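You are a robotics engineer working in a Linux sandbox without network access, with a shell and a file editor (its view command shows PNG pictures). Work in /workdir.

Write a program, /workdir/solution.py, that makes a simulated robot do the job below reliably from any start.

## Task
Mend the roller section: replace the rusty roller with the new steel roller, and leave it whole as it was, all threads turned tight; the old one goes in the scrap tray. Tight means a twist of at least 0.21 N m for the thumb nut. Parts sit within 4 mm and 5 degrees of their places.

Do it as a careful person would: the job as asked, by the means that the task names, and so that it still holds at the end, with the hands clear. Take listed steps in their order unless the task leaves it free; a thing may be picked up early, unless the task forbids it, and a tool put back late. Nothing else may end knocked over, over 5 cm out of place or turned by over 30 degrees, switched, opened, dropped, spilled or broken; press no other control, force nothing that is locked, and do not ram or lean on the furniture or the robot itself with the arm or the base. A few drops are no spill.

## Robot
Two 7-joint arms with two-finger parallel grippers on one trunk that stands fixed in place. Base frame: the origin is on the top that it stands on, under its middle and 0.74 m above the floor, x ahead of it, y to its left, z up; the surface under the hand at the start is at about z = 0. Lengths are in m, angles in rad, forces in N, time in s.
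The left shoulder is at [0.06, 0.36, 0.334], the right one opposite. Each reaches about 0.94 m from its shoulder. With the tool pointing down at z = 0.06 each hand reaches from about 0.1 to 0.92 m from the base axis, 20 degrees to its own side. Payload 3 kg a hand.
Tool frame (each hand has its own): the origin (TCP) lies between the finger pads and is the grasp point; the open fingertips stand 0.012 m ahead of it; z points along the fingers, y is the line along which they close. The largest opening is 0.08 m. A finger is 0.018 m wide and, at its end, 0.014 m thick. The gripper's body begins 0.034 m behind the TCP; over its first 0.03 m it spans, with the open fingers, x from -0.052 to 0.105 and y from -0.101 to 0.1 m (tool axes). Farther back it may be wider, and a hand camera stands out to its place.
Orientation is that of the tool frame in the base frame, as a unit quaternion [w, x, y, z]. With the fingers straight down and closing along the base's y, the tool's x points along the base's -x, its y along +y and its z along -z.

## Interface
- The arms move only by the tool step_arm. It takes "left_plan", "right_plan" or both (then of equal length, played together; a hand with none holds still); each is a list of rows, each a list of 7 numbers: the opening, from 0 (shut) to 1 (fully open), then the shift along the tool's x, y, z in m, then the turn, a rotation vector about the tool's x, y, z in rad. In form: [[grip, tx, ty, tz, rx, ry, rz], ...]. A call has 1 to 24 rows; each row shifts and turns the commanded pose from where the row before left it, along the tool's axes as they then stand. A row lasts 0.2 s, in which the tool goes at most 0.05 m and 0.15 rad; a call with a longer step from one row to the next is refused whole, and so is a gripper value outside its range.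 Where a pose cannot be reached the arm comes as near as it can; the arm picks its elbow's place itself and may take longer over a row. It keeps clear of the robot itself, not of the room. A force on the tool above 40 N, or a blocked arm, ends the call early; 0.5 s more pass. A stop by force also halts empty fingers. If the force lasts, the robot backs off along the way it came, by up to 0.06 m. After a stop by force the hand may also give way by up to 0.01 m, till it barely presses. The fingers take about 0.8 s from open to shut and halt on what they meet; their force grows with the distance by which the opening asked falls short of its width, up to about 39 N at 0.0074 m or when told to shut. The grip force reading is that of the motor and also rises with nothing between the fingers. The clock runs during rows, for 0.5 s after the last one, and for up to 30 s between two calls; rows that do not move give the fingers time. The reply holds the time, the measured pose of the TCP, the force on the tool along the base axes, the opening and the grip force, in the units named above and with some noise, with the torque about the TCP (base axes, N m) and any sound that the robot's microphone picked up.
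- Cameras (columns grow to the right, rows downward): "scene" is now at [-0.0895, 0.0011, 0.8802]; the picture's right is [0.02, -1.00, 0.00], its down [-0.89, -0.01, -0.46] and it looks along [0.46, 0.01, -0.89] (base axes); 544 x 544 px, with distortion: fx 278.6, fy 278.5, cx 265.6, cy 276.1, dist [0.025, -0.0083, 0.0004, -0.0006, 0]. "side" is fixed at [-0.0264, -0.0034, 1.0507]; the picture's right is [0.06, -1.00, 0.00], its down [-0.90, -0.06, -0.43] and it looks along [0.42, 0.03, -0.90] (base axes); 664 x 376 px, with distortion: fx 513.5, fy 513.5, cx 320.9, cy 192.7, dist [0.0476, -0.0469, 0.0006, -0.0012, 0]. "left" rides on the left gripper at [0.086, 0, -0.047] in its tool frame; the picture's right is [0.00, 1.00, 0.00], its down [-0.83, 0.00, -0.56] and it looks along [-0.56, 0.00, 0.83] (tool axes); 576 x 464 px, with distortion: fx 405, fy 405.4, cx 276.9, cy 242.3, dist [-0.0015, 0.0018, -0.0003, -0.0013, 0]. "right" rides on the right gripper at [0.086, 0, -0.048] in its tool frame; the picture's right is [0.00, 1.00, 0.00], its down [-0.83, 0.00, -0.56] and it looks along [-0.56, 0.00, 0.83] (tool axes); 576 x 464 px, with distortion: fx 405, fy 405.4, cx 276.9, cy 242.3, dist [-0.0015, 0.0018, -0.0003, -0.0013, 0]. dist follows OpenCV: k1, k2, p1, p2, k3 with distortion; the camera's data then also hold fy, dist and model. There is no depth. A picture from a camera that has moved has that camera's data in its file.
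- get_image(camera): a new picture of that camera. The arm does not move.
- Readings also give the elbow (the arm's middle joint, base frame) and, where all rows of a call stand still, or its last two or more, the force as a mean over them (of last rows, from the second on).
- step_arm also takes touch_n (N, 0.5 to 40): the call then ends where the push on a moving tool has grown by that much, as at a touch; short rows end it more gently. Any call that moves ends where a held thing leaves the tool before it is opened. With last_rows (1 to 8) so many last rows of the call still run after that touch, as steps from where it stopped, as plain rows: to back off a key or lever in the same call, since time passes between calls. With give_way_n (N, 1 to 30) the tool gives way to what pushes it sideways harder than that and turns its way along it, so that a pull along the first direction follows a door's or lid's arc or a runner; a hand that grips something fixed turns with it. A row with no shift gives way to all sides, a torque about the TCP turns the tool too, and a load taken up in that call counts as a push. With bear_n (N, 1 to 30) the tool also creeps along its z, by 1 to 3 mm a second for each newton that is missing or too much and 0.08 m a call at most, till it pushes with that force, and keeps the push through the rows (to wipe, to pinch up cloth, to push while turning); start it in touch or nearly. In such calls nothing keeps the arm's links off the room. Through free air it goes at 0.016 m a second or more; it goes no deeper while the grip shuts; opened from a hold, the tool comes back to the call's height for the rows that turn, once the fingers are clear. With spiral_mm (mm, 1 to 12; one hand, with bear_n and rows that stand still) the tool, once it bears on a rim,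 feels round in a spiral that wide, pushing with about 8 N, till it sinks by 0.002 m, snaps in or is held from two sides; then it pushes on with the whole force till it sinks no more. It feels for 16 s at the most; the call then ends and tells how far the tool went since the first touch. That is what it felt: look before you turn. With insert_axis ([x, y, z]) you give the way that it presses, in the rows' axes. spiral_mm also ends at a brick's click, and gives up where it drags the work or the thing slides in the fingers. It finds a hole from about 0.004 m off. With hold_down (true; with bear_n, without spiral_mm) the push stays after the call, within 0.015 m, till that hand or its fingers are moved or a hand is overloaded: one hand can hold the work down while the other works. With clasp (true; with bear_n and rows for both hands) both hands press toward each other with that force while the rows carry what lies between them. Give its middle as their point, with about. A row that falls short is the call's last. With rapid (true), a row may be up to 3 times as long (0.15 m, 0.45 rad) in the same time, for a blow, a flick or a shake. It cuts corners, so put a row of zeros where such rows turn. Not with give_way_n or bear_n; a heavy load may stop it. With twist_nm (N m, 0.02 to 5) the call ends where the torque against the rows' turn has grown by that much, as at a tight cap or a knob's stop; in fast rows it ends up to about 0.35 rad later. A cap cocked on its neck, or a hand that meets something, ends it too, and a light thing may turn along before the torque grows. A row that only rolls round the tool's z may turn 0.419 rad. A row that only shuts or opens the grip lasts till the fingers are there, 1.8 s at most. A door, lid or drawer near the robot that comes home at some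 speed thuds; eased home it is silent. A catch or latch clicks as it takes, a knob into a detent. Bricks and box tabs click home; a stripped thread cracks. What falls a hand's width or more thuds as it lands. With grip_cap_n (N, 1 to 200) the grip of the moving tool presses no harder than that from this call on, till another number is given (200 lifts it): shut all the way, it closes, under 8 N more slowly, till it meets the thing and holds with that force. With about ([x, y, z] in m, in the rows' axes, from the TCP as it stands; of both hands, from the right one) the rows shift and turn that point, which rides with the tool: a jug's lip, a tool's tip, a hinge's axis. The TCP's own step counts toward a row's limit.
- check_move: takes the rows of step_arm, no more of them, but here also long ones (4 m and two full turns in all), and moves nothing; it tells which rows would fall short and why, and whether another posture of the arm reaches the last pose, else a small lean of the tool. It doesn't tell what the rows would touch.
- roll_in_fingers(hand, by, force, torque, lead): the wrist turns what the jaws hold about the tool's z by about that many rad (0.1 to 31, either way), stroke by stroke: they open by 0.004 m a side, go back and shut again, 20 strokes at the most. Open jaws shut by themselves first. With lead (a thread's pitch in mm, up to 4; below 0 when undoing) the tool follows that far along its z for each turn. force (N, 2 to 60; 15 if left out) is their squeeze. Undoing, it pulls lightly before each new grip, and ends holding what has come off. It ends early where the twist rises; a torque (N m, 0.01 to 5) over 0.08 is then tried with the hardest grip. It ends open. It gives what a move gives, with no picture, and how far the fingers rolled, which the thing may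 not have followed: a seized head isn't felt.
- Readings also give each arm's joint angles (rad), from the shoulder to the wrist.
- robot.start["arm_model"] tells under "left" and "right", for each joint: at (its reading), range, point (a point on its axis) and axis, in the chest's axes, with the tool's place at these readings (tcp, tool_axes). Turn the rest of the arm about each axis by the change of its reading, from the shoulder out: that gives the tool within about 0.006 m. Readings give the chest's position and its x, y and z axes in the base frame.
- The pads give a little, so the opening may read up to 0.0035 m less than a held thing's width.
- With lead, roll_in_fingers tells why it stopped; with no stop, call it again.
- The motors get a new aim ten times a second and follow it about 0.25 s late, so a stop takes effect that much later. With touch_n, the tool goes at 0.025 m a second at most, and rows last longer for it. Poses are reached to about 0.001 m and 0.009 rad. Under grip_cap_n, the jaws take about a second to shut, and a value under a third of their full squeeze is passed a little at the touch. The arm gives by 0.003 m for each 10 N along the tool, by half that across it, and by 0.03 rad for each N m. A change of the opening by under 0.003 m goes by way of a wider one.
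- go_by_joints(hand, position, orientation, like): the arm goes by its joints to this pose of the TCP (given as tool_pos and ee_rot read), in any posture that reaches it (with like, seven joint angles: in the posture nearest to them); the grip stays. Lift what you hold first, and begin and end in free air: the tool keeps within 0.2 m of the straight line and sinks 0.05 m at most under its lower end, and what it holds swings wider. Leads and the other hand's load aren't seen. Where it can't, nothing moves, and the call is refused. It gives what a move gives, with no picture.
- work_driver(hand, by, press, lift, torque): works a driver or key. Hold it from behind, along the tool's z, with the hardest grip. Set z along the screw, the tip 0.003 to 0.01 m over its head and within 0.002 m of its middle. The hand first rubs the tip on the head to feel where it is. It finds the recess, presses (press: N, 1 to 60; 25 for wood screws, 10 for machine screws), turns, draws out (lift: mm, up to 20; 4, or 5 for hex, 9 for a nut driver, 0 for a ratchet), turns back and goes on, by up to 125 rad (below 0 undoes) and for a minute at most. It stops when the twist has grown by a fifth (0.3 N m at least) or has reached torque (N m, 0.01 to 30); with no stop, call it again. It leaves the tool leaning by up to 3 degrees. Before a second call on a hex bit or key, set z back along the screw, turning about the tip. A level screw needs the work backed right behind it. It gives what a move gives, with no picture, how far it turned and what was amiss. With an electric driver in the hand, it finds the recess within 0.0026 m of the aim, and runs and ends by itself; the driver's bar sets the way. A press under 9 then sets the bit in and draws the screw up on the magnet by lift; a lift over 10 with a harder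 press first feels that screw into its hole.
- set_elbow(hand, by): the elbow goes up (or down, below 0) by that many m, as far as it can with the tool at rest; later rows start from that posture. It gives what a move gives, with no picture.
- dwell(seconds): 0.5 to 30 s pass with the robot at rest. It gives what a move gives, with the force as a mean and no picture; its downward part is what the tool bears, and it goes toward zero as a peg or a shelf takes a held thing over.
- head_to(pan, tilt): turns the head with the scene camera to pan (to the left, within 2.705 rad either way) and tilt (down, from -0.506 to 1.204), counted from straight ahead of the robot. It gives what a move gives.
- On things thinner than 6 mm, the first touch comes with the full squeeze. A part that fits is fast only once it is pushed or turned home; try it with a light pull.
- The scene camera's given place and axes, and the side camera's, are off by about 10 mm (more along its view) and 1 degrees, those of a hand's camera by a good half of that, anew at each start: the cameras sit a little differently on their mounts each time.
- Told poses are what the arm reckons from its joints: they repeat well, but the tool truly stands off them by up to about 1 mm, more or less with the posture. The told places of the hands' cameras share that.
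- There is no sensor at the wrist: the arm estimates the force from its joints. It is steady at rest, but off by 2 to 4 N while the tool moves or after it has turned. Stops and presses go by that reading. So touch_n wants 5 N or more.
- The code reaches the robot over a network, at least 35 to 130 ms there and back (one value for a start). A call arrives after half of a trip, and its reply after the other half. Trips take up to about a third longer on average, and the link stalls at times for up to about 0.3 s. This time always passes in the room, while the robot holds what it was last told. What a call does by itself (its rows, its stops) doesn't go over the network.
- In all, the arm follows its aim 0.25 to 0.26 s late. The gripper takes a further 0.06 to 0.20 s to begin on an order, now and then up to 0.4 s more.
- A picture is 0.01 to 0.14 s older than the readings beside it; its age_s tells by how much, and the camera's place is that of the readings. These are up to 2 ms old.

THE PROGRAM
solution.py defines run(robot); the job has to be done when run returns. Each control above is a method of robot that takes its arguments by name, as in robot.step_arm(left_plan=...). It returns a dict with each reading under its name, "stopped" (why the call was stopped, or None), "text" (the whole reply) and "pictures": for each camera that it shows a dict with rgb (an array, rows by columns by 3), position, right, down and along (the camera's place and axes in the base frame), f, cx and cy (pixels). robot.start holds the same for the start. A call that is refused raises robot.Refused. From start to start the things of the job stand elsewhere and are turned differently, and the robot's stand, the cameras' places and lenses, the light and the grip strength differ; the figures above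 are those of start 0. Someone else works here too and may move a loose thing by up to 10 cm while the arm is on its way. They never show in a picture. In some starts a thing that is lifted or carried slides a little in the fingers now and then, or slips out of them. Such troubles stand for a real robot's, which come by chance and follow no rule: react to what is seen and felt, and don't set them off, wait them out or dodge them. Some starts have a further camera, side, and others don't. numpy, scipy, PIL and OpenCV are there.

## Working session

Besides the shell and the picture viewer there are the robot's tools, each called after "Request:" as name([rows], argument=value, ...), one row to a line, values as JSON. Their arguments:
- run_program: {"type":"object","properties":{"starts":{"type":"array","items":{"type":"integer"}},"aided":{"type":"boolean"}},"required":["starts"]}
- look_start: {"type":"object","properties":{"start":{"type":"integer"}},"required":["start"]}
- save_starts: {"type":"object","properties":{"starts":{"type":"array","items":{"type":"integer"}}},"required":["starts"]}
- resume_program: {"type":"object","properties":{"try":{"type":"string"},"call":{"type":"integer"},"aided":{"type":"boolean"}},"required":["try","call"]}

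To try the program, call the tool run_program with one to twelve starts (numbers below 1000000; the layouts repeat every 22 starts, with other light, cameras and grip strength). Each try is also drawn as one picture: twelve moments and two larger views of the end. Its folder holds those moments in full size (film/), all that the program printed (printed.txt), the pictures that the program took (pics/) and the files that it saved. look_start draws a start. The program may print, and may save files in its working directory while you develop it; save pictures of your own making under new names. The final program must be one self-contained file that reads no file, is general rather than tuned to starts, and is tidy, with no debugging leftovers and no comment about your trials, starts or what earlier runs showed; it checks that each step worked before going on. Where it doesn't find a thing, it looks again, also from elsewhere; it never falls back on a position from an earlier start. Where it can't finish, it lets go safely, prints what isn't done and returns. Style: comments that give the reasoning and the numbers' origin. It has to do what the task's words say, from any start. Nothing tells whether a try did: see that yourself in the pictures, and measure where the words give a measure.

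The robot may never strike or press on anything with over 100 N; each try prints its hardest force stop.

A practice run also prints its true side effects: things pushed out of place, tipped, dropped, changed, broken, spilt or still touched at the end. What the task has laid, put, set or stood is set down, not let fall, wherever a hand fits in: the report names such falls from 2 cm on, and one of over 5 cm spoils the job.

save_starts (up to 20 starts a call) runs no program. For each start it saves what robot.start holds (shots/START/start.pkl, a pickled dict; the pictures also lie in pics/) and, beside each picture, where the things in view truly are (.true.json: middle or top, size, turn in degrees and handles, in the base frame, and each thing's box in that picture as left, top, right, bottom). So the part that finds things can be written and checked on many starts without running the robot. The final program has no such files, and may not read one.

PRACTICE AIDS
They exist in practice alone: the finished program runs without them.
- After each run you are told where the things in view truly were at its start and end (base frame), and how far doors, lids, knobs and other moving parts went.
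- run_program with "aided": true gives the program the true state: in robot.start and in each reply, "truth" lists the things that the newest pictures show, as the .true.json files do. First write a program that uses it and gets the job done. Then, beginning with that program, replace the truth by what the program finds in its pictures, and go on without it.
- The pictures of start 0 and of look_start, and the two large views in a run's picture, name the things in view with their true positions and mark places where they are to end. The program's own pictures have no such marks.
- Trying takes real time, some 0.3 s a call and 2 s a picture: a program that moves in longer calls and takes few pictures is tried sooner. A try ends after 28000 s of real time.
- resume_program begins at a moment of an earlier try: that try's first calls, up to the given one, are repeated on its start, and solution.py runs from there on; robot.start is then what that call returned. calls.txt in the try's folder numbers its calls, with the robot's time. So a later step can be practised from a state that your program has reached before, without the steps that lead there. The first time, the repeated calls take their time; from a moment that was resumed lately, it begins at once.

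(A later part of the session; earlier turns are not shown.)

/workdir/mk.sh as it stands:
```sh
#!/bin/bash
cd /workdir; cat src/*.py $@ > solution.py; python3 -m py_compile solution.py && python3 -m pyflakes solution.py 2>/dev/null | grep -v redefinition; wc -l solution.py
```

```bash
cd /workdir && sed -n 1,400p src/f_job.py
```

```text
ALOFT = TALL + 0.04  # from here on the fingertips pass over everything
MARGIN = 0.04
# Points round the underside of the hand, in its own axes, as the other hand's camera shows it, less 3 mm in height:
# the gripper's body, the block on its front, and the camera.
HAND = np.vstack([box(0.031 * UP, [0.042, 0, 0]) + [0, y, 0] for y in np.linspace(-0.1, 0.1, 7)]
                 + [box([0.042, 0, 0.043], [0.022, 0.032, 0]), box([-0.097, 0, 0.047], [0.02, 0.03, 0]), [[-0.06, 0, 0.07]]])
DETOURS = [np.zeros(3)] + [r * heading(a) for r in (0.06, 0.12, 0.2) for a in np.arange(8) * np.pi / 4]
LEAD = PITCH / (2 * np.pi)
STROKE = 2.4
TRIES = 6


def hand_points(opening):
    """HAND, and points under the fingers' tips and knuckles and between them, too close for a tray's wall to pass."""
    across = np.linspace(-1, 1, 13)
    return np.vstack([HAND] + [[x, y * (opening / 2 + thick), z]
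                               for thick, z in ((0.014, -0.012), (0.027, 0.02)) for x in (-0.01, 0.01) for y in across])


class Job:
    def __init__(self, robot):
        self.robot = robot
        self.arms = [Arm(robot, side) for side in ('left', 'right')]
        self.arm = self.held = self.in_hand = None
        self.frame = Thing('frame', whole_frame_parts(), [RAIL[0], 2 * RAIL_V + RAIL[1], 2 * FRAME_TOP])
        self.tray = Thing('scrap tray', tray_parts(), TRAY)
        self.old, self.new = make_roller('rusty roller', 'red light'), make_roller('new roller', 'light red')
        self.nuts, self.keepers = [make_nut(stud) for stud in STUDS], [make_keeper(stud) for stud in STUDS]
        self.things = [self.frame, self.tray, self.old, self.new, *self.nuts, *self.keepers]
        self.idle = []  # the slots of the rollers that stay
        self.bumps = []  # poses that the hand could not get down to
        self.low_clutter = self.tall_clutter = None  # the places of what else is on the bench

    # ---- Getting about

    def known(self, *but):
        return [thing for thing in self.things if thing.pose is not None and thing not in (self.held, *but)]

    def room(self, places, but=None):
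        """How far, sideways, each place is from anything that reaches up to it."""
        # The rim of the low clutter is mostly shadow.
        gaps = [(self.low_clutter.query(places[..., :2])[0] + 0.015, 0.02), (self.tall_clutter.query(places[..., :2])[0], ALOFT + 0.02)]
        gaps += [gap for thing in self.known(but) for gap in thing.piece_gaps(places)]
        return np.min([np.where(places[..., 2] < top, gap, 1) for gap, top in gaps], axis=0)

    def sight(self, place, eye):
        """By how much the line of sight to a nut at that place clears what else is there."""
        return self.room(np.linspace(place[:3] + NUT_HEIGHT * UP, eye, 30)).min()

    def hand_room(self, poses):
        body = HAND
        if self.held:
            underside = point(self.in_hand, self.held.spine()) - (self.held.size[2] / 2 + 0.008) * UP
            body = np.vstack([HAND, underside])
        return self.room(np.array([point(pose, body) for pose in poses])).min(axis=1)

    def room_along(self, way):
        return self.hand_room(np.linspace(way[:-1], way[1:], 9).reshape(-1, 6)).min()

    def risk(self, poses):
        """For each pose of the hand: how far it or its load comes within the margin, or out of easy reach."""
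        return np.maximum(MARGIN - self.hand_room(poses), 0) + [0.2 * self.arm.strain(pose) for pose in poses]

    def gate(self, pose):
        """A nut that slips over the frame may fall in under the rollers, so it comes and goes by the rail's outside."""
        if self.held not in self.nuts or self.frame.gap_to(pose[:3]) > 0:
            return pose
        u, v, _ = point(inverse(self.frame.pose), pose[:3])
        return np.r_[point(self.frame.pose, [u, np.sign(v) * (RAIL_V + 0.065), pose[2]]), pose[3:]]

    def ways(self, goal):
        """Up, across and down again, the shortest safe way first. A load stays low, in case it slips."""
        first, last, ways = self.gate(self.arm.pose), self.gate(goal), []
        usual = np.clip(max(first[2], last[2]), self.held.carry if self.held else CARRY, ALOFT)
        for z in (LOW, usual) if self.held else (usual, ALOFT):
            start, end = at_height(first, z), at_height(last, z)
            if z > CARRY + 0.05:
                start, end = self.arm.drawn_in(start), self.arm.drawn_in(end)
            for shift in DETOURS:
                via = moved((start + end) / 2, shift)
                poses = np.vstack([np.linspace(start, via, 7), np.linspace(via, end, 7)])
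                risk = self.risk(poses) + 0.03 * (self.held in self.nuts) * (self.frame.gap_to(poses[:, :3]) < 0.02)
                if z > LOW or self.room_along([start, via, end]) > 0.02:
                    cost = 40 * risk.mean() + apart(start, via) + apart(via, end) + 2 * z
                    ways.append((cost, [first, start, via, end, last, goal]))
        return [way for _, way in sorted(ways, key=first_of)]

    def travel(self, plans):
        """Takes the hand to the first pose of one of the plans, and returns that plan's index.

        A plan lists poses that the arm must be able to pass. Earlier plans are preferred, unless they are riskier.
        """
        arm = self.arm
        plans = [[arm.wound(pose) for pose in plan] for plan in plans]
        for k in np.argsort([0.001 * k + self.risk(plan).max() for k, plan in enumerate(plans)]):
            for way in self.ways(plans[k][0])[:7:3]:
                if not arm.reaches(way + plans[k][1:]):
                    continue
                if self.room_along(way) > 0.005:
                    arm.go(*way, step=0.025 if self.held else 0.04)
                elif any(arm.feel(pose, 10, step=0.005) for pose in way):
                    raise Trouble('the hand met something on its way')
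                return k
        raise OutOfReach(f'the {arm.side} arm does not reach there')

    def arms_for(self, *places):
        """Both arms, first the one that reaches these places more easily."""
        return sorted(self.arms, key=lambda arm: max(map(arm.strain, places)) + 0.004 * (arm is not self.arm))

    def serves(self, place):
        """True if the working arm is the better one for that place, which saves a change of arms."""
        return self.arms_for(place)[0] is self.arm

    def use(self, arm, toward=BENCH):
        """One arm works at a time, and the other stands back. An arm with a load stays."""
        if arm is not self.arm and not self.held:
            if self.arm:
                self.arm.rise()
                self.arm.stow()
                self.arm = None
            if arm:
                arm.swing(FOLDED)
                arm.face(toward)
                self.arm = arm

    # ---- Finding things

    def look(self, at):
        view = self.arm.look()
        if self.held:
            view.hidden_by.append((self.held.parts, compose(view.hand, self.in_hand)))
        view.hidden_by += [(thing.parts, thing.pose) for thing in self.known(at)]
        return view

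    def overview(self):
        self.use(None)
        self.robot.head_to(pan=0, tilt=1.1)
        shoulders = [Part(rings(arm.shoulder, 2, [(-0.05, 0.09), (0.03, 0.1)])) for arm in self.arms]
        return View(self.robot.get_image(camera='scene')['pictures']['scene'], np.zeros(6), [(shoulders, np.zeros(6))])

    def look_down(self, thing, pose, z):
        """A picture with the pose in its middle, from that height, or from aloft if there is no room."""
        # Seen from its side, both ends of a roller are in the picture.
        yaws = self.arm.facing(pose, np.pi / 2 * (thing in (self.old, self.new))) + all_round(8)
        if thing.round:
            # A nut can hide behind a rail or the tray's wall.
            yaws = sorted(self.arm.bearing(pose) + all_round(16),
                          key=lambda yaw: -min(self.sight(pose, pose[:3] + 0.15 * UP - 0.09 * heading(yaw)), 0.04))[:8]
        plans = []
        for height in sorted({max(z, CARRY), ALOFT}):
            # The camera sits 0.086 m behind and 0.047 m over the hand's point, and looks ahead by 6 in 10.
            ahead = 0.6 * (height - pose[2] + 0.047) - 0.086
            plans += [[self.arm.drawn_in(level(pose[:3] * FLAT - ahead * heading(yaw) + height * UP, yaw))]
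                      for yaw in yaws]
        self.travel(plans)
        return self.look(thing)

    def mistaken(self, view, thing, pose):
        """True if the thing would be sunk in the bench there, or if a known part of much its shape shows there."""
        if thing in (self.frame, self.tray):
            return False
        others = [other.pose for other in self.known(thing, self.frame, self.tray) if other.round == thing.round]
        others += [compose(self.frame.pose, level([u, 0, AXLE_Z], np.pi / 2)) for u in self.idle if not thing.round]
        for other in others:
            # One picture tells little of depth, so the pose slides along the line of sight to the other's height.
            along, across, _ = point(inverse(other), view.place_at(pose[:3], other[2]))
            alike = thing.round or abs(wrap(pose[5] - other[5], np.pi)) < 0.15
            if alike and abs(along) < thing.size[0] / 2 and abs(across) < 0.015:
                return True
        return pose[2] < self.on_bench(thing, pose)[2] - 0.005

    def matches(self, view, thing, middle, half, cell, count):
        """Poses about middle where the picture looks like the thing: (score, pose), best first."""
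        yaws = [0] if thing.round else np.arange(0, np.pi, 4 * cell / thing.size[0])
        found = search(view, thing.parts, middle, half, yaws, cell, count + 40)
        return [(score, pose) for score, pose in found if not self.mistaken(view, thing, pose)][:count]

    def measure(self, view, thing, guess):
        """How well the thing's outline fits near the guess, and its pose there. A nut may lie on its head."""
        tilt = 0.002 if thing in (self.frame, self.tray) else 0.03
        slack = thing.slack([0.01, 0.01, tilt / 3], tilt, 0.03)
        if on_edge(guess) or abs(guess[4]) > 0.08:
            slack *= [3, 3, 2, 5, 5, 10]
        guess = at_height(guess, max(guess[2], self.on_bench(thing, guess)[2]))
        if thing.round:
            guess[3:5] = guess[3] - wrap(guess[3], np.pi / 2), 0
        share, pose = refine(view, thing.parts, guess, slack)
        if thing.round and share < 0.9 and not (self.on_stud(thing, guess) or on_edge(guess)):
            other_way = np.r_[guess[:3], np.pi - guess[3], guess[4:]]
            share, pose = max((share, pose), refine(view, thing.parts, other_way, slack), key=first_of)
        if self.mistaken(view, thing, pose):
            return 0.0, pose
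        # The leaflet's print has edges enough to fit much of any outline.
        return share - 0.15 * (self.tall_clutter.query(pose[:2])[0] < 0.005), pose

    def best_fit(self, view, thing, middle, half, cell):
        """The best fit about middle. What has been in the fingers may have fallen, and may lie in any way."""
        heights = [middle[2]] + [z for z in thing.size[2] / 2 + np.array([0, 0.035, FRAME_TOP]) if thing.handled and abs(z - middle[2]) > 0.015]
        best, guesses = (0.0, None), []
        for z in heights:
            found = self.matches(view, thing, middle * FLAT + z * UP, half, cell, 5)
            best = max([best] + [self.measure(view, thing, guess) for _, guess in found], key=first_of)
            guesses += found
            if best[0] > 0.9:
                return best
        for _, guess in sorted(guesses, key=first_of, reverse=True)[:6 * thing.handled]:
            for z, roll, pitch, yaw in thing.tumbles():
                ends = point(guess, thing.spine()[::8])
                ends = view.place_at(ends, z - np.sin(pitch) * thing.spine()[::8, :1])
                x, y, _ = ends[1] - ends[0]
                share, pose = self.measure(view, thing, np.r_[ends.mean(axis=0), roll, pitch, yaw + np.arctan2(y, x)])
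                # Among so many tries, one fits by chance more easily.
                best = max(best, (share - 0.05, pose), key=first_of)
            if best[0] > 0.85:
                break
        return best

    def on_bench(self, thing, place):
        return place[:3] * FLAT + (thing is not self.frame) * thing.size[2] / 2 * UP

    def head_matches(self, view, thing):
        found = self.matches(view, thing, self.on_bench(thing, BENCH), 0.6, 0.003 if thing.size[1] < 0.1 else 0.004, 150)
        if thing is self.new:
            # Steel shows little from afar, so it must also be grey and have bare bench round it.
            places, odd = not_bench(view)
            odd = cKDTree(places[odd][~view.covered(places[odd]), :2])
            ring = rings(np.zeros(3), 2, [(0, 1)]) * [0.17, 0.08, 0]
            found = [(score * (odd.query(point(pose, ring)[:, :2])[0] > 0.006).mean(), pose) for score, pose in found
                     if colour(view, point(pose, thing.spine(0.7)))[1] < 0.3 and self.frame.gap_to(pose[:3]) > 0.02]
        # Chance edges score up to about 0.27.
        return [pose for score, pose in sorted(found, key=first_of, reverse=True) if score > 0.28]

    def leads(self, thing):
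        """Poses worth a close look. The search widens from where the thing was to the whole bench."""
        last = [] if thing.pose is None else [thing.pose]

        def places():
            yield from last
            yield from self.head_matches(self.overview(), thing)[:3]
            yield from (level([x, y, 0], 0) for y in (0.45, 0.2, -0.05, -0.3, -0.5) for x in (0.22, 0.46))

        yield from last
        seen = []
        for place in places():
            if all(apart(place, other) > 0.06 for other in seen):
                seen.append(place)
                self.use(self.arms_for(place)[0], place)
                with contextlib.suppress(OutOfReach):
                    view = self.look_down(thing, place, ALOFT)
                    share, pose = self.best_fit(view, thing, self.on_bench(thing, place), 0.2, 0.003)
                    if share > 0.55:
                        yield pose

    def find(self, thing, arm=None):
        for lead in self.leads(thing):
            self.use(arm or self.arms_for(lead)[0], lead)
            for _ in range(2):
                try:
                    view = self.look_down(thing, lead, lead[2] + 0.06 + 0.4 * thing.size[0])
                except OutOfReach:
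                    break
                share, pose = self.measure(view, thing, lead)
                if share < max(thing.good, 0.8):
                    share, pose = max((share, pose), self.best_fit(view, thing, lead[:3], 0.12, 0.002), key=first_of)
                if share > thing.good and apart(pose, lead) < 0.04:
                    return self.place(thing, pose)
                if share < 0.5:
                    break
                lead = pose
        raise Trouble(f'the {thing.name} was not found')

    def place(self, thing, pose):
        """Notes where the thing is. What lies in the frame or the tray has moved with it."""
        if thing.pose is not None and not thing.round and np.cos(pose[5] - thing.pose[5]) < 0:
            # Both ends look alike, so each is taken to point the way it did.
            pose = compose(pose, level(np.zeros(3), np.pi))
        if thing.pose is not None and thing in (self.frame, self.tray):
            for other in self.known(self.frame, self.tray):
                if thing.gap_to(other.pose[:3]) == 0:
                    other.pose = compose(pose, compose(inverse(thing.pose), other.pose))
        thing.pose = pose

    def calibrate(self, arm):
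        """Finds where the hand's camera truly sits, from pictures of the whole frame taken from all sides."""
        self.use(arm, self.frame.pose)
        frame = self.frame.pose
        frame[5] = wrap(frame[5], np.pi)
        views, far_side = [], -arm.sign * RAIL_V
        for u, v, z, yaw in ((-0.02, 0, ALOFT, 0), (0, 0.8, 0.19, -1.57), (0, 0.8, 0.17, -3.14), (0, 0.5, 0.2, 0.7),
                             (0, 1, 0.13, 0), (0, 1, CARRY, 0)):
            self.travel([[compose(frame, level([u, v * far_side, z], arm.sign * yaw + other))] for other in (0, 0.5, -0.5)])
            views.append(arm.look())
            if len(views) == 1:
                frame = self.matches(views[0], self.frame, frame[:3], 0.14, 0.003, 1)[0][1]
                frame[5] = wrap(frame[5], np.pi)
            # The slack is what the robot's data give for its cameras, and for a level bench at z = 0.
            frame, mount, share = fit(views, self.frame.parts, frame * [1, 1, 0, 0, 0, 1], [0.01, 0.01, 0.001, 0.002, 0.002, 0.03],
                                      np.zeros(6), [0.006] * 3 + [0.012] * 3)
            self.frame.pose = frame
        if share < self.frame.good:
            raise Trouble('the pictures of the frame do not agree')
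        arm.mount = mount
        for view in views:
            view.set_mount(mount)
        return views

    def map_clutter(self, view):
        """What the head camera sees within 4 cm of a found thing is that thing, its shadow or its cradle.

        So is a patch of under 0.025 m2, the size of the empty cradle. Anything else may be as tall as the leaflet.
        """
        grid, odd = not_bench(view)
        places, tall = grid[odd], odd.copy()
        gaps = [thing.gap_to(view.place_at(places, z)) for thing in self.known() for z in (0, thing.top())]
        tall[odd] = (np.min(gaps, axis=0) > 0.04) & ~view.covered(places)
        tall = large_patches(tall, 0.025 / 0.005 ** 2)
        self.low_clutter, self.tall_clutter = cKDTree(grid[odd & ~tall, :2]), cKDTree(grid[tall, :2])

    def survey(self):
        """Finds the things, the free bench, the cameras' true places and the rusty roller's slot."""
        view = self.overview()
        self.frame.pose = next(iter(self.head_matches(view, self.frame)), level(BENCH, 0))
        for thing in (self.tray, self.new):
            thing.pose = next(iter(self.head_matches(view, thing)), None)
        self.map_clutter(view)
        for arm in self.arms_for(self.frame.pose):
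            views = self.calibrate(arm)
        # Rust has a saturation of about 0.5, steel under 0.25.
        spines = [point(self.frame.pose, [[u, v, AXLE_Z + 0.01] for v in np.linspace(-0.08, 0.08, 17)]) for u in SLOTS]
        tints = np.nanmedian([[colour(view, spine)[1] for spine in spines] for view in views], axis=0)
        if not tints.max() > np.median(tints) + 0.15:
            raise Trouble('no roller looks rusty')
        slot = SLOTS[np.argmax(tints)]
        self.idle = [u for u in SLOTS if u != slot]
        self.old.seat = self.new.seat = level([slot, 0, AXLE_Z], np.pi / 2)
        for thing in (self.old, *self.keepers, *self.nuts):
            thing.pose = compose(self.frame.pose, thing.seat)
        # Nothing is taken apart before the new roller and the tray are known to be there.
        for thing in sorted((self.tray, self.new), key=lambda thing: thing.pose is None or not self.serves(thing.pose)):
            self.find(thing)
        self.map_clutter(view)
        self.frame.parts = bare_frame_parts(self.idle)

    # ---- Taking and setting down

    def on_stud(self, thing, pose):
        return (thing in self.nuts + self.keepers and pose[2] > thing.seat[2] - 0.005
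                and apart(pose, point(self.frame.pose, STUDS)).min() < 0.01)

    def gripping(self, thing):
        # The pads give, so the gap reads up to 3.5 mm under the width.
        return -0.004 < self.arm.gap - thing.size[1] < 0.002

    def check_grip(self, thing):
        if not self.gripping(thing):
            raise Trouble(f'the {thing.name} is not in the fingers')

    def grips(self, thing, holds, opening, shifts=np.zeros((1, 3)), goals=()):
        """The (hold, yaw) pairs that leave the hand room, also when it is shifted by each of the shifts. Best first."""
        arm = self.arm
        # With a single goal, what counts is the way the hand faces there.
        anchor = goals[0] if len(goals) == 1 else thing.pose
        yaws = thing.pose[5] + arm.facing(anchor) - anchor[5] + all_round(2)
        if thing.round:
            # Square to the frame, the hand comes closest to a rail.
            yaws = arm.bearing(thing.pose) + wrap(self.frame.pose[5] - arm.bearing(thing.pose), np.pi / 2) + all_round(24)
        grips = list(itertools.product(holds, yaws))
        if not thing.handled or self.on_stud(thing, thing.pose):
            return grips
        body = hand_points(opening)
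        places = np.array([point(thing.hand_at(*grip), body) for grip in grips])
        room = np.min([self.room(places + shift, but=thing).min(axis=1) for shift in shifts], axis=0).clip(0, 0.02)
        return [grips[k] for k in np.argsort(-room, kind='stable') if room[k] > 0.003]

    def approach(self, thing, grips, opening, goals=()):
        """Sets the hand on the thing, with a grip from which the arm can take it to one of the goals. Returns its pose."""
        arm = self.arm

        def plan(hold, yaw):
            hand = thing.hand_at(hold, yaw)
            relative = compose(level(np.zeros(3), 0 if thing.round else yaw - thing.pose[5]), hold)
            ends = sorted((compose(goal, relative) for goal in goals),
                          key=lambda end: arm.strain(end) + 0.005 * abs(wrap(end[5] - arm.easy_yaw(end))))[:1]
            return [moved(hand, 0.035 * UP), hand] + [at_height(pose, CARRY) for end in ends for pose in (hand, end)] + ends

        # A grip that met something is not tried again, while there is another.
        grips = [grip for grip in grips
                 if all(np.linalg.norm(wrap(thing.hand_at(*grip) - bump)) > 0.02 for bump in self.bumps)] or grips
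        arm.opening = opening
        hold, yaw = grips[self.travel([plan(*grip) for grip in grips])]
        # A last look, unless a rail is in the way: the thing may have been moved while the arm was on its way.
        view = self.look(thing)
        share, pose = self.measure(view, thing, thing.pose)
        if thing.round and share < 0.8 and self.sight(thing.pose, view.eye) < 0.01:
            pose = thing.pose
        elif share < thing.good or apart(pose, thing.pose) > 0.01:
            raise Trouble(f'the {thing.name} is no longer where it was')
        if not thing.round:
```

```bash
cd /workdir && sed -n 401,800p src/f_job.py
```

```text
            yaw += wrap(pose[5] - yaw, np.pi)
        # The jaws will set it square to them.
        square = [np.pi * overturned(pose), 0, yaw] if thing.round else [0, *pose[4:]]
        thing.pose = np.r_[pose[:2], max(pose[2], thing.size[2] / 2), square]
        goal = thing.hand_at(hold, yaw)
        arm.settle(moved(goal, 0.025 * UP))
        if arm.feel(goal, 9) and arm.pose[2] > goal[2] + (0.002 if opening else 0.006):
            self.bumps.append(goal)
            raise Trouble(f'the hand met something on its way to the {thing.name}')
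        return goal

    def grasp(self, thing, holds, goals=()):
        goal = self.approach(thing, self.grips(thing, holds, thing.opening, goals=goals), thing.opening, goals)
        self.arm.settle(goal)
        self.arm.jaws(0)
        thing.handled = True
        self.check_grip(thing)
        # The jaws have drawn it to their middle.
        self.in_hand = compose(inverse(goal), thing.pose) * [1, 0, 1, 1, 1, 1]

    def lift(self, thing):
        if thing.round and self.on_stud(thing, thing.pose):
            self.unscrew(thing)
        # 15 N is four times a roller's weight.
        start = self.arm.pose
        height = LOW if start[2] < 0.04 else max(thing.carry, start[2] + 0.004)
        if self.arm.feel(at_height(start, min(start[2] + 0.02, height)), 15, step=0.005):
            raise Trouble(f'the {thing.name} is stuck')
        self.held = thing
        # What lay aslope is brought level, or its low end would catch.
        slope = thing.pose[4] * np.cos(thing.pose[5] - start[5])
        self.arm.go(at_height(start, height) - [0, 0, 0, 0, slope, 0], step=0.01)
        self.check_grip(thing)

    def ways_out(self, thing):
        """Shifts that would topple a thing on edge, or take it to where it can be gripped. Best first."""
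        pose = thing.pose
        if on_edge(pose):
            # Toppled toward its collar, a nut lies right side up.
            shifts = [side * 0.025 * rotation(pose)[:, 2] * FLAT for side in (-1, 1)]
            return sorted(shifts, key=lambda shift: -min(self.room(pose[:3] + shift, but=thing), 0.012))
        spine, shifts = point(pose, thing.spine(not thing.round)), []
        for length in (0.03, 0.06, 0.1, 0.15, 0.2):
            for yaw in (self.frame.pose[5] if thing.round else pose[5]) + all_round(8):
                shift = length * heading(yaw)
                swept = self.room(np.linspace(spine, spine + shift, 12), but=thing).min(axis=1)
                if swept.min() > min(swept[0], thing.size[1] / 2) - 0.003:
                    # It may lag a little behind the fingers.
                    if self.grips(thing, thing.holds if thing.round else thing.spare_holds(), thing.opening, [shift, 0.7 * shift]):
                        shifts.append((length - 0.5 * min(swept[-1], 0.06), shift))
        return [shift for _, shift in sorted(shifts, key=first_of)]

    def drag(self, thing):
        """What the fingers cannot get round is drawn aside under their shut tips."""
        arm = self.arm
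        # On the way it may slide off a nut or a keeper, and the hand with it.
        sink = np.clip(thing.pose[2] - thing.size[2] / 2, 0, NUT_HEIGHT) * (not on_edge(thing.pose)) + 0.002
        for shift in self.ways_out(thing):
            if grips := self.grips(thing, thing.presses(), 0, np.linspace(0 * shift, shift, 12) - sink * UP):
                goal = self.approach(thing, grips, 0)
                still = [[0] * 7] * 3
                # With 8 N the pads hold a part better than the bench does.
                arm.play(still, bear_n=8)
                arm.play(arm.rows([moved(arm.pose, shift)], 0.004, 0.1) + still, bear_n=8, touch_n=20)
                thing.pose = moved(thing.pose, (arm.pose - goal)[:3] * FLAT)
                return arm.go(moved(arm.pose, 0.04 * UP), step=0.01)
        raise OutOfReach(f'there is no way out for the {thing.name}')

    def pick_up(self, thing, goals):
        """Lifts the thing, or else brings it to where it can be lifted."""
        for arm in self.arms_for(thing.pose, *goals):
            before = thing.pose
            self.find(thing, arm)
            if self.frame.gap_to(before[:3]) == 0 and apart(before, thing.pose) > 0.005:
                # It may have moved with the frame.
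                thing.pose = before
                self.find(self.frame, arm)
                self.find(thing, arm)
            self.use(arm, thing.pose)
            tries = [(thing.holds, goals)] + [(thing.spare_holds(), ())] * thing.handled
            if thing.round and self.on_stud(thing, thing.pose):
                tries = [([thing.hold(0)], goals)]
            for holds, ends in [] if on_edge(thing.pose) else tries:
                with contextlib.suppress(OutOfReach):
                    self.grasp(thing, holds, ends)
                    return self.lift(thing)
            if thing is self.new:
                with contextlib.suppress(OutOfReach):
                    return self.draw_out(thing)
            if thing.handled and not self.on_stud(thing, thing.pose):
                with contextlib.suppress(OutOfReach):
                    return self.drag(thing)
        raise Trouble(f'neither arm reaches the {thing.name}')

    def fetch(self, thing, goals=()):
        """Ends with the thing right side up in an upright hand, in its usual hold, and lifted clear."""
        for _ in range(4):
            if self.held is not thing:
                self.pick_up(thing, goals)
            if not self.held:
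                continue
            if abs(self.in_hand[4]) > (0.06 if thing.round else 0.25) or abs(self.in_hand[0] + thing.holds[0][0]) > 0.022:
                self.park()
            elif overturned(self.in_hand):
                self.turn_over(thing)
                self.park()
            else:
                return
        raise Trouble(f'the {thing.name} cannot be brought into the hand')

    def draw_out(self, roller):
        """Where the hand reaches only an end of the roller, it slides the roller that way and lets go."""
        self.grasp(roller, [roller.hold(along) for along in (-0.065, -0.08, -0.09)])
        shift = (0.04 - self.in_hand[0]) * heading(self.arm.pose[5])
        self.arm.go(moved(self.arm.pose, shift + 0.001 * UP), step=0.004)
        roller.pose = moved(roller.pose, shift)
        self.let_go(roller)

    def turn_over(self, nut):
        """A nut that fell on its head is passed to the other hand, which takes it from the far side."""
        giver, taker = sorted(self.arms, key=lambda arm: arm is not self.arm)
        giver.rise()
        try:
            giver.swing(FACING)
            self.check_grip(nut)
            self.check_hold()
            # The two pairs of fingers cross at a right angle.
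            taker.swing(FOLDED)
            taker.swing(FACING - np.r_[np.zeros(6), np.pi / 2])
            taker.jaws(nut.opening + 0.004)
            for back in (0.04, 0.04, 0, 0):
                taker.shift(point(giver.pose, self.in_hand[:3] - (nut.above + back) * UP) - taker.pose[:3])
            taker.jaws(0)
            if taker.gap > nut.size[1] - 0.004:
                self.arm, self.in_hand = taker, inverse(nut.hold(0))
        finally:
            free = giver if self.arm is taker else taker
            free.jaws(nut.opening + 0.004)
            free.shift(0.08 * rotation(free.pose)[:, 2])
            free.stow()
            self.arm.face(BENCH)
        self.check_grip(nut)

    def check_hold(self):
        """Measures how the thing sits in the fingers, for it may have slid or drooped. False if that does not show."""
        thing, view = self.held, self.arm.look()
        view = view.within(view.hand)
        slack = thing.slack([0.005, 0.0005, 0.002], 0.03, 0.003) * [1, 1, 1, 0.1, 1, 1]
        best = 0.0, self.in_hand
        slides = [(0, 0), (0.005, 0), (-0.005, 0), (0.012, 0), (-0.012, 0)]
        for shift, droop in slides + [(0, droop) for droop in (0.1, -0.1, 0.2, 0.3) if not thing.round]:
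            share, pose = refine(view, thing.parts, compose(np.r_[shift, 0, 0, 0, droop, 0], self.in_hand), slack)
            # Of two fits that are about as good, the one with the smaller slide is the likelier.
            best = max(best, (share - 8 * abs(pose[0] - self.in_hand[0]), pose), key=first_of)
            if share > 0.85:
                break
        if seen := best[0] > thing.good - 0.05:
            self.in_hand = best[1]
        return seen

    def hand_for(self, pose):
        return compose(pose, inverse(self.in_hand))

    def arrive(self, holder, seats):
        """Brings the load to one of these poses in the frame or the tray, but not yet down. Returns the hand's goal.

        Just short of it, one picture tells how the load sits and another whether the holder has been moved.
        """
        back, inward = self.held.peek

        def plan(seat):
            hand = self.hand_for(compose(holder.pose, seat))
            aside = inward / RAIL_V * (holder.pose[:3] - hand[:3]) - back * heading(hand[5])
            return [at_height(moved(hand, aside), self.held.carry + 0.01 * any(aside)), at_height(hand, self.held.carry), hand]

        for found_anew in (False, True):
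            seat = seats[self.travel([plan(seat) for seat in seats])]
            self.check_grip(self.held)
            if not self.check_hold():
                raise Trouble(f'the {self.held.name} sits badly in the fingers')
            share, pose = self.measure(self.look(holder), holder, holder.pose)
            if share > holder.good:
                self.place(holder, pose)
            if share > holder.good or found_anew:
                break
            self.find(holder)
        self.arm.go(plan(seat)[1])
        return plan(seat)[2]

    def let_go(self, thing):
        self.held = None
        self.arm.jaws(thing.opening)
        self.arm.go(moved(self.arm.pose, 0.03 * UP), step=0.01)

    def set_down(self, hand):
        """Lowers the load till it stands, with the hand at about that pose, and lets go."""
        thing, arm = self.held, self.arm
        arm.feel(moved(hand, 0.012 * UP), 9, step=0.005)
        if arm.pose[2] > hand[2] + 0.016:
            self.bumps.append(hand)
            raise Trouble(f'something is in the way of the {thing.name}')
        if not arm.feel(moved(hand, -0.012 * UP), 6, step=0.002) and arm.pose[2] > hand[2] + 0.003:
            raise Trouble(f'the {thing.name} did not touch down')
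        thing.pose = compose(arm.pose, self.in_hand)
        self.let_go(thing)

    def free_spots(self, thing):
        """Poses on the bench near the hand, with room for the thing and for the hand."""
        arm = self.arm
        x, y = np.mgrid[0.1:0.7:0.015, -0.7:0.7:0.015].reshape(2, -1)
        places = np.c_[x, y, 0 * x]
        places = places[(arm.strain(places) < 0.025) & (self.room(places) > 0.025)]
        places = places[np.minimum(self.frame.gap_to(places), self.tray.gap_to(places)) > 0]
        for bump in self.bumps:
            places = places[apart(places, bump) > 0.08]
        here = self.gate(arm.pose)[:3]
        across = (self.frame.gap_to(np.linspace(here, places, 20)) == 0).mean(axis=0)
        # The arm that will put the thing back must reach it too.
        strain = arm.strain(places) + self.arms_for(point(self.frame.pose, thing.seat[:3]))[0].strain(places)
        distance = apart(places, here) + across * (4 if thing.round else 0.5) + 4 * strain

        def crowding(places, points, wanted):
            lack = np.maximum(wanted - self.room(places[:, None] + points).min(axis=1), 0)
            return 15 * lack + 1500 * lack ** 2

        spots = []
        for angle in all_round(16):
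            spot = np.r_[0, 0, thing.size[2] / 2, np.pi * overturned(self.in_hand), 0, compose(arm.pose, self.in_hand)[5] + angle]
            # The open fingers' knuckles stand out 47 mm to each side.
            cost = distance + 0.02 * abs(angle) + crowding(places, point(spot, thing.spine()) * FLAT, 0.055)
            best = np.argsort(cost)[:400]
            cost = cost[best] + crowding(places[best], point(self.hand_for(spot), HAND), MARGIN)
            spots += [(cost[k], moved(spot, places[best[k]])) for k in np.argsort(cost)[:7:6]]
        return [spot for _, spot in sorted(spots, key=first_of)][:12]

    def park(self):
        hands = [self.hand_for(spot) for spot in self.free_spots(self.held)]
        self.set_down(hands[self.travel([[at_height(hand, self.held.carry), hand] for hand in hands])])

    def seat(self, thing):
        """Lowers the held thing onto its place in the frame, and keeps hold of it."""
        arm = self.arm
        # A nut is set on with the wrist wound back, ready for a long first stroke.
        best = arm.easy_yaw(self.frame.pose) + 1.5 if thing.round else arm.bearing(self.frame.pose)
        hand = self.arrive(self.frame, sorted(thing.seats(), key=lambda seat: abs(wrap(self.hand_for(compose(self.frame.pose, seat))[5] - best))))
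        # So far over its place, a keeper or a nut meets the stud's end, and a roller's body would meet a rail.
        rim = RAIL[2] + ROLLER_RADIUS - AXLE_Z if thing is self.new else STUD_TOP + thing.size[2] / 2 - thing.seat[2]
        arm.settle(moved(hand, (rim + 0.003) * UP))
        if not arm.feel(moved(hand, -0.012 * UP), 6, step=0.002):
            raise Trouble(f'the {thing.name} did not touch down')
        # What stops on the pins' tips or in the slots' mouths, 11 mm up, slides home when it is let go.
        highest = hand[2] + min(rim - 0.003, 0.014)
        if arm.pose[2] > highest:
            arm.play([[0] * 7] * 4, bear_n=8, spiral_mm=4)
        if arm.pose[2] > highest:
            raise Trouble(f'the {thing.name} does not go in')
        self.check_grip(thing)
        thing.pose = compose(arm.pose, self.in_hand)

    def confirm(self, thing):
        """Looks whether the thing sits in its place.

        The task allows 4 mm, and a picture is good to 1 mm. A nut that is a turn short of its seat is not tight.
        """
        self.find(thing, self.arm)
        off = compose(inverse(compose(self.frame.pose, thing.seat)), thing.pose)
        if np.hypot(*off[:2]) > 0.003 or off[2] + abs(off[4]) * thing.size[0] / 4 > (PITCH if thing.round else 0.003):
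            raise Trouble(f'the {thing.name} does not sit in its place')

    # ---- The threads

    def regrip(self, axis, z, yaw):
        self.arm.spin(0.042, yaw)
        self.arm.go(level(axis * FLAT + z * UP, yaw))

    def unscrew(self, nut):
        """Turns the gripped nut, stroke by stroke, till it comes off in the fingers."""
        arm, axis = self.arm, nut.pose[:3]
        easy, first, turned = arm.easy_yaw(axis), nut.pose[2] + nut.above, 0
        # A nut that stands high has been turned before, or has slipped back onto its stud, and may be off already.
        needed = THREAD + 2 if nut.pose[2] < NUT_Z + 0.002 else 0
        for _ in range(13):
            if turned >= needed and not arm.feel(moved(arm.pose, 0.008 * UP), 7, step=0.002):
                return
            # A nut that is off rests on the thread's end.
            self.regrip(axis, min(first + LEAD * turned, STUD_TOP + 0.002 + nut.above), easy - STROKE)
            arm.spin(0, easy + STROKE, LEAD * 2 * STROKE)
            self.check_grip(nut)
            turned += 2 * STROKE
        raise Trouble('the nut does not come off')

    def screw_on(self, nut):
        """Turns the held nut, which rests on the thread's end, till it is tight."""
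        arm, turned = self.arm, 1.5
        # The first stroke, about the nut's own axis, starts the thread before the fingers let go.
        arm.go(*(self.hand_for(nut.pose - [0, 0, 0.0003 + LEAD * angle, 0, 0, angle]) for angle in np.linspace(0, turned, 12)))
        self.held, nut.pose = None, compose(self.frame.pose, nut.seat)
        tight = False
        for _ in range(10):
            to_go = max(THREAD - turned, 0)
            self.regrip(nut.pose[:3], nut.pose[2] + nut.above + LEAD * to_go, arm.pose[5])
            rolled, stopped = arm.tighten(min(to_go + 3, 31))
            # The twist is only an estimate, so a stop must come near the thread's end, and is tried once more.
            if tight:
                return
            turned += rolled
            tight = stopped and turned > THREAD - 2.5
        raise Trouble('the nut does not get tight')

    # ---- The job

    def lies_aside(self, thing):
        places = point(thing.pose, thing.spine())
        return thing.pose[2] < thing.size[2] and min(self.frame.gap_to(places).min(), self.tray.gap_to(places).min()) > 0

    def take_off(self, thing):
        if thing.handled and not self.held:
            self.find(thing)
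        if self.held or not self.lies_aside(thing):
            self.fetch(thing)
            if thing in self.keepers:
                self.check_hold()
            self.park()
            self.find(thing, self.arm)
        if not self.lies_aside(thing):
            raise Trouble(f'the {thing.name} does not lie on the free bench')

    def scrap(self, roller):
        # The tray's floor is 4 mm thick, and it is 25 mm longer than the roller at each end.
        spots = [level([along, 0, 0.004], yaw) for along in (0, -0.015, 0.015) for yaw in (0, np.pi)]
        self.fetch(roller, [compose(self.tray.pose, spot) for spot in spots])
        self.set_down(self.arrive(self.tray, spots))
        self.find(roller, self.arm)
        if self.tray.gap_to(point(roller.pose, roller.spine())).max() > 0 or roller.pose[2] > 0.03:
            raise Trouble('the rusty roller does not lie in the tray')

    def put_on(self, thing):
        self.fetch(thing, [compose(self.frame.pose, seat) for seat in thing.seats()])
        self.seat(thing)
        if thing in self.nuts:
            self.screw_on(thing)
        self.let_go(thing)
        self.confirm(thing)

    def recover(self, afresh):
        """After trouble: notes a lost load and lifts the hand clear. Afresh, the next try has a new grip and posture."""
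        arm = self.arm
        if arm is None:
            return
        if self.held and not self.gripping(self.held):
            lost = compose(arm.pose, self.in_hand)
            self.held.pose = level(self.on_bench(self.held, lost), lost[5])
            self.held = None
        if not self.held:
            arm.jaws(min(arm.gap + 0.012, 0.054))
        arm.go(at_height(arm.pose, max(arm.pose[2], CARRY)), step=0.01)
        if afresh:
            if self.held:
                self.park()
            self.use(None)

    def attempt(self, step, *things):
        for count in range(TRIES + 1):
            try:
                if count:
                    self.recover(afresh=count % 2 == 0)
                if count < TRIES:
                    step(*things)
                    return True
            except (Trouble, self.robot.Refused) as trouble:
                print(f'Trouble: {trouble}.')
        return False

    def steps(self):
        for step, things in ((self.take_off, self.nuts), (self.take_off, self.keepers), (self.scrap, [self.old]),
                             (self.put_on, [self.new]), (self.put_on, self.keepers), (self.put_on, self.nuts)):
            for thing in sorted(things, key=lambda thing: not self.serves(point(self.frame.pose, thing.seat[:3]))):
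                yield step, thing

    def work(self):
        for arm in self.arms:
            arm.rise()
            arm.stow()
        if not self.attempt(self.survey):
            print('Not done: the whole job. Nothing has been taken apart.')
        else:
            steps = self.steps()
            for step, thing in steps:
                if not self.attempt(step, thing):
                    print('Not done:', ', '.join(f'{step.__name__.replace("_", " ")} the {thing.name}'
                                                 for step, thing in [(step, thing), *steps]))
        self.use(None)


def run(robot):
    Job(robot).work()
```

```bash
cd /workdir && ./mk.sh dbg.py
```

```text
1664 solution.py
```

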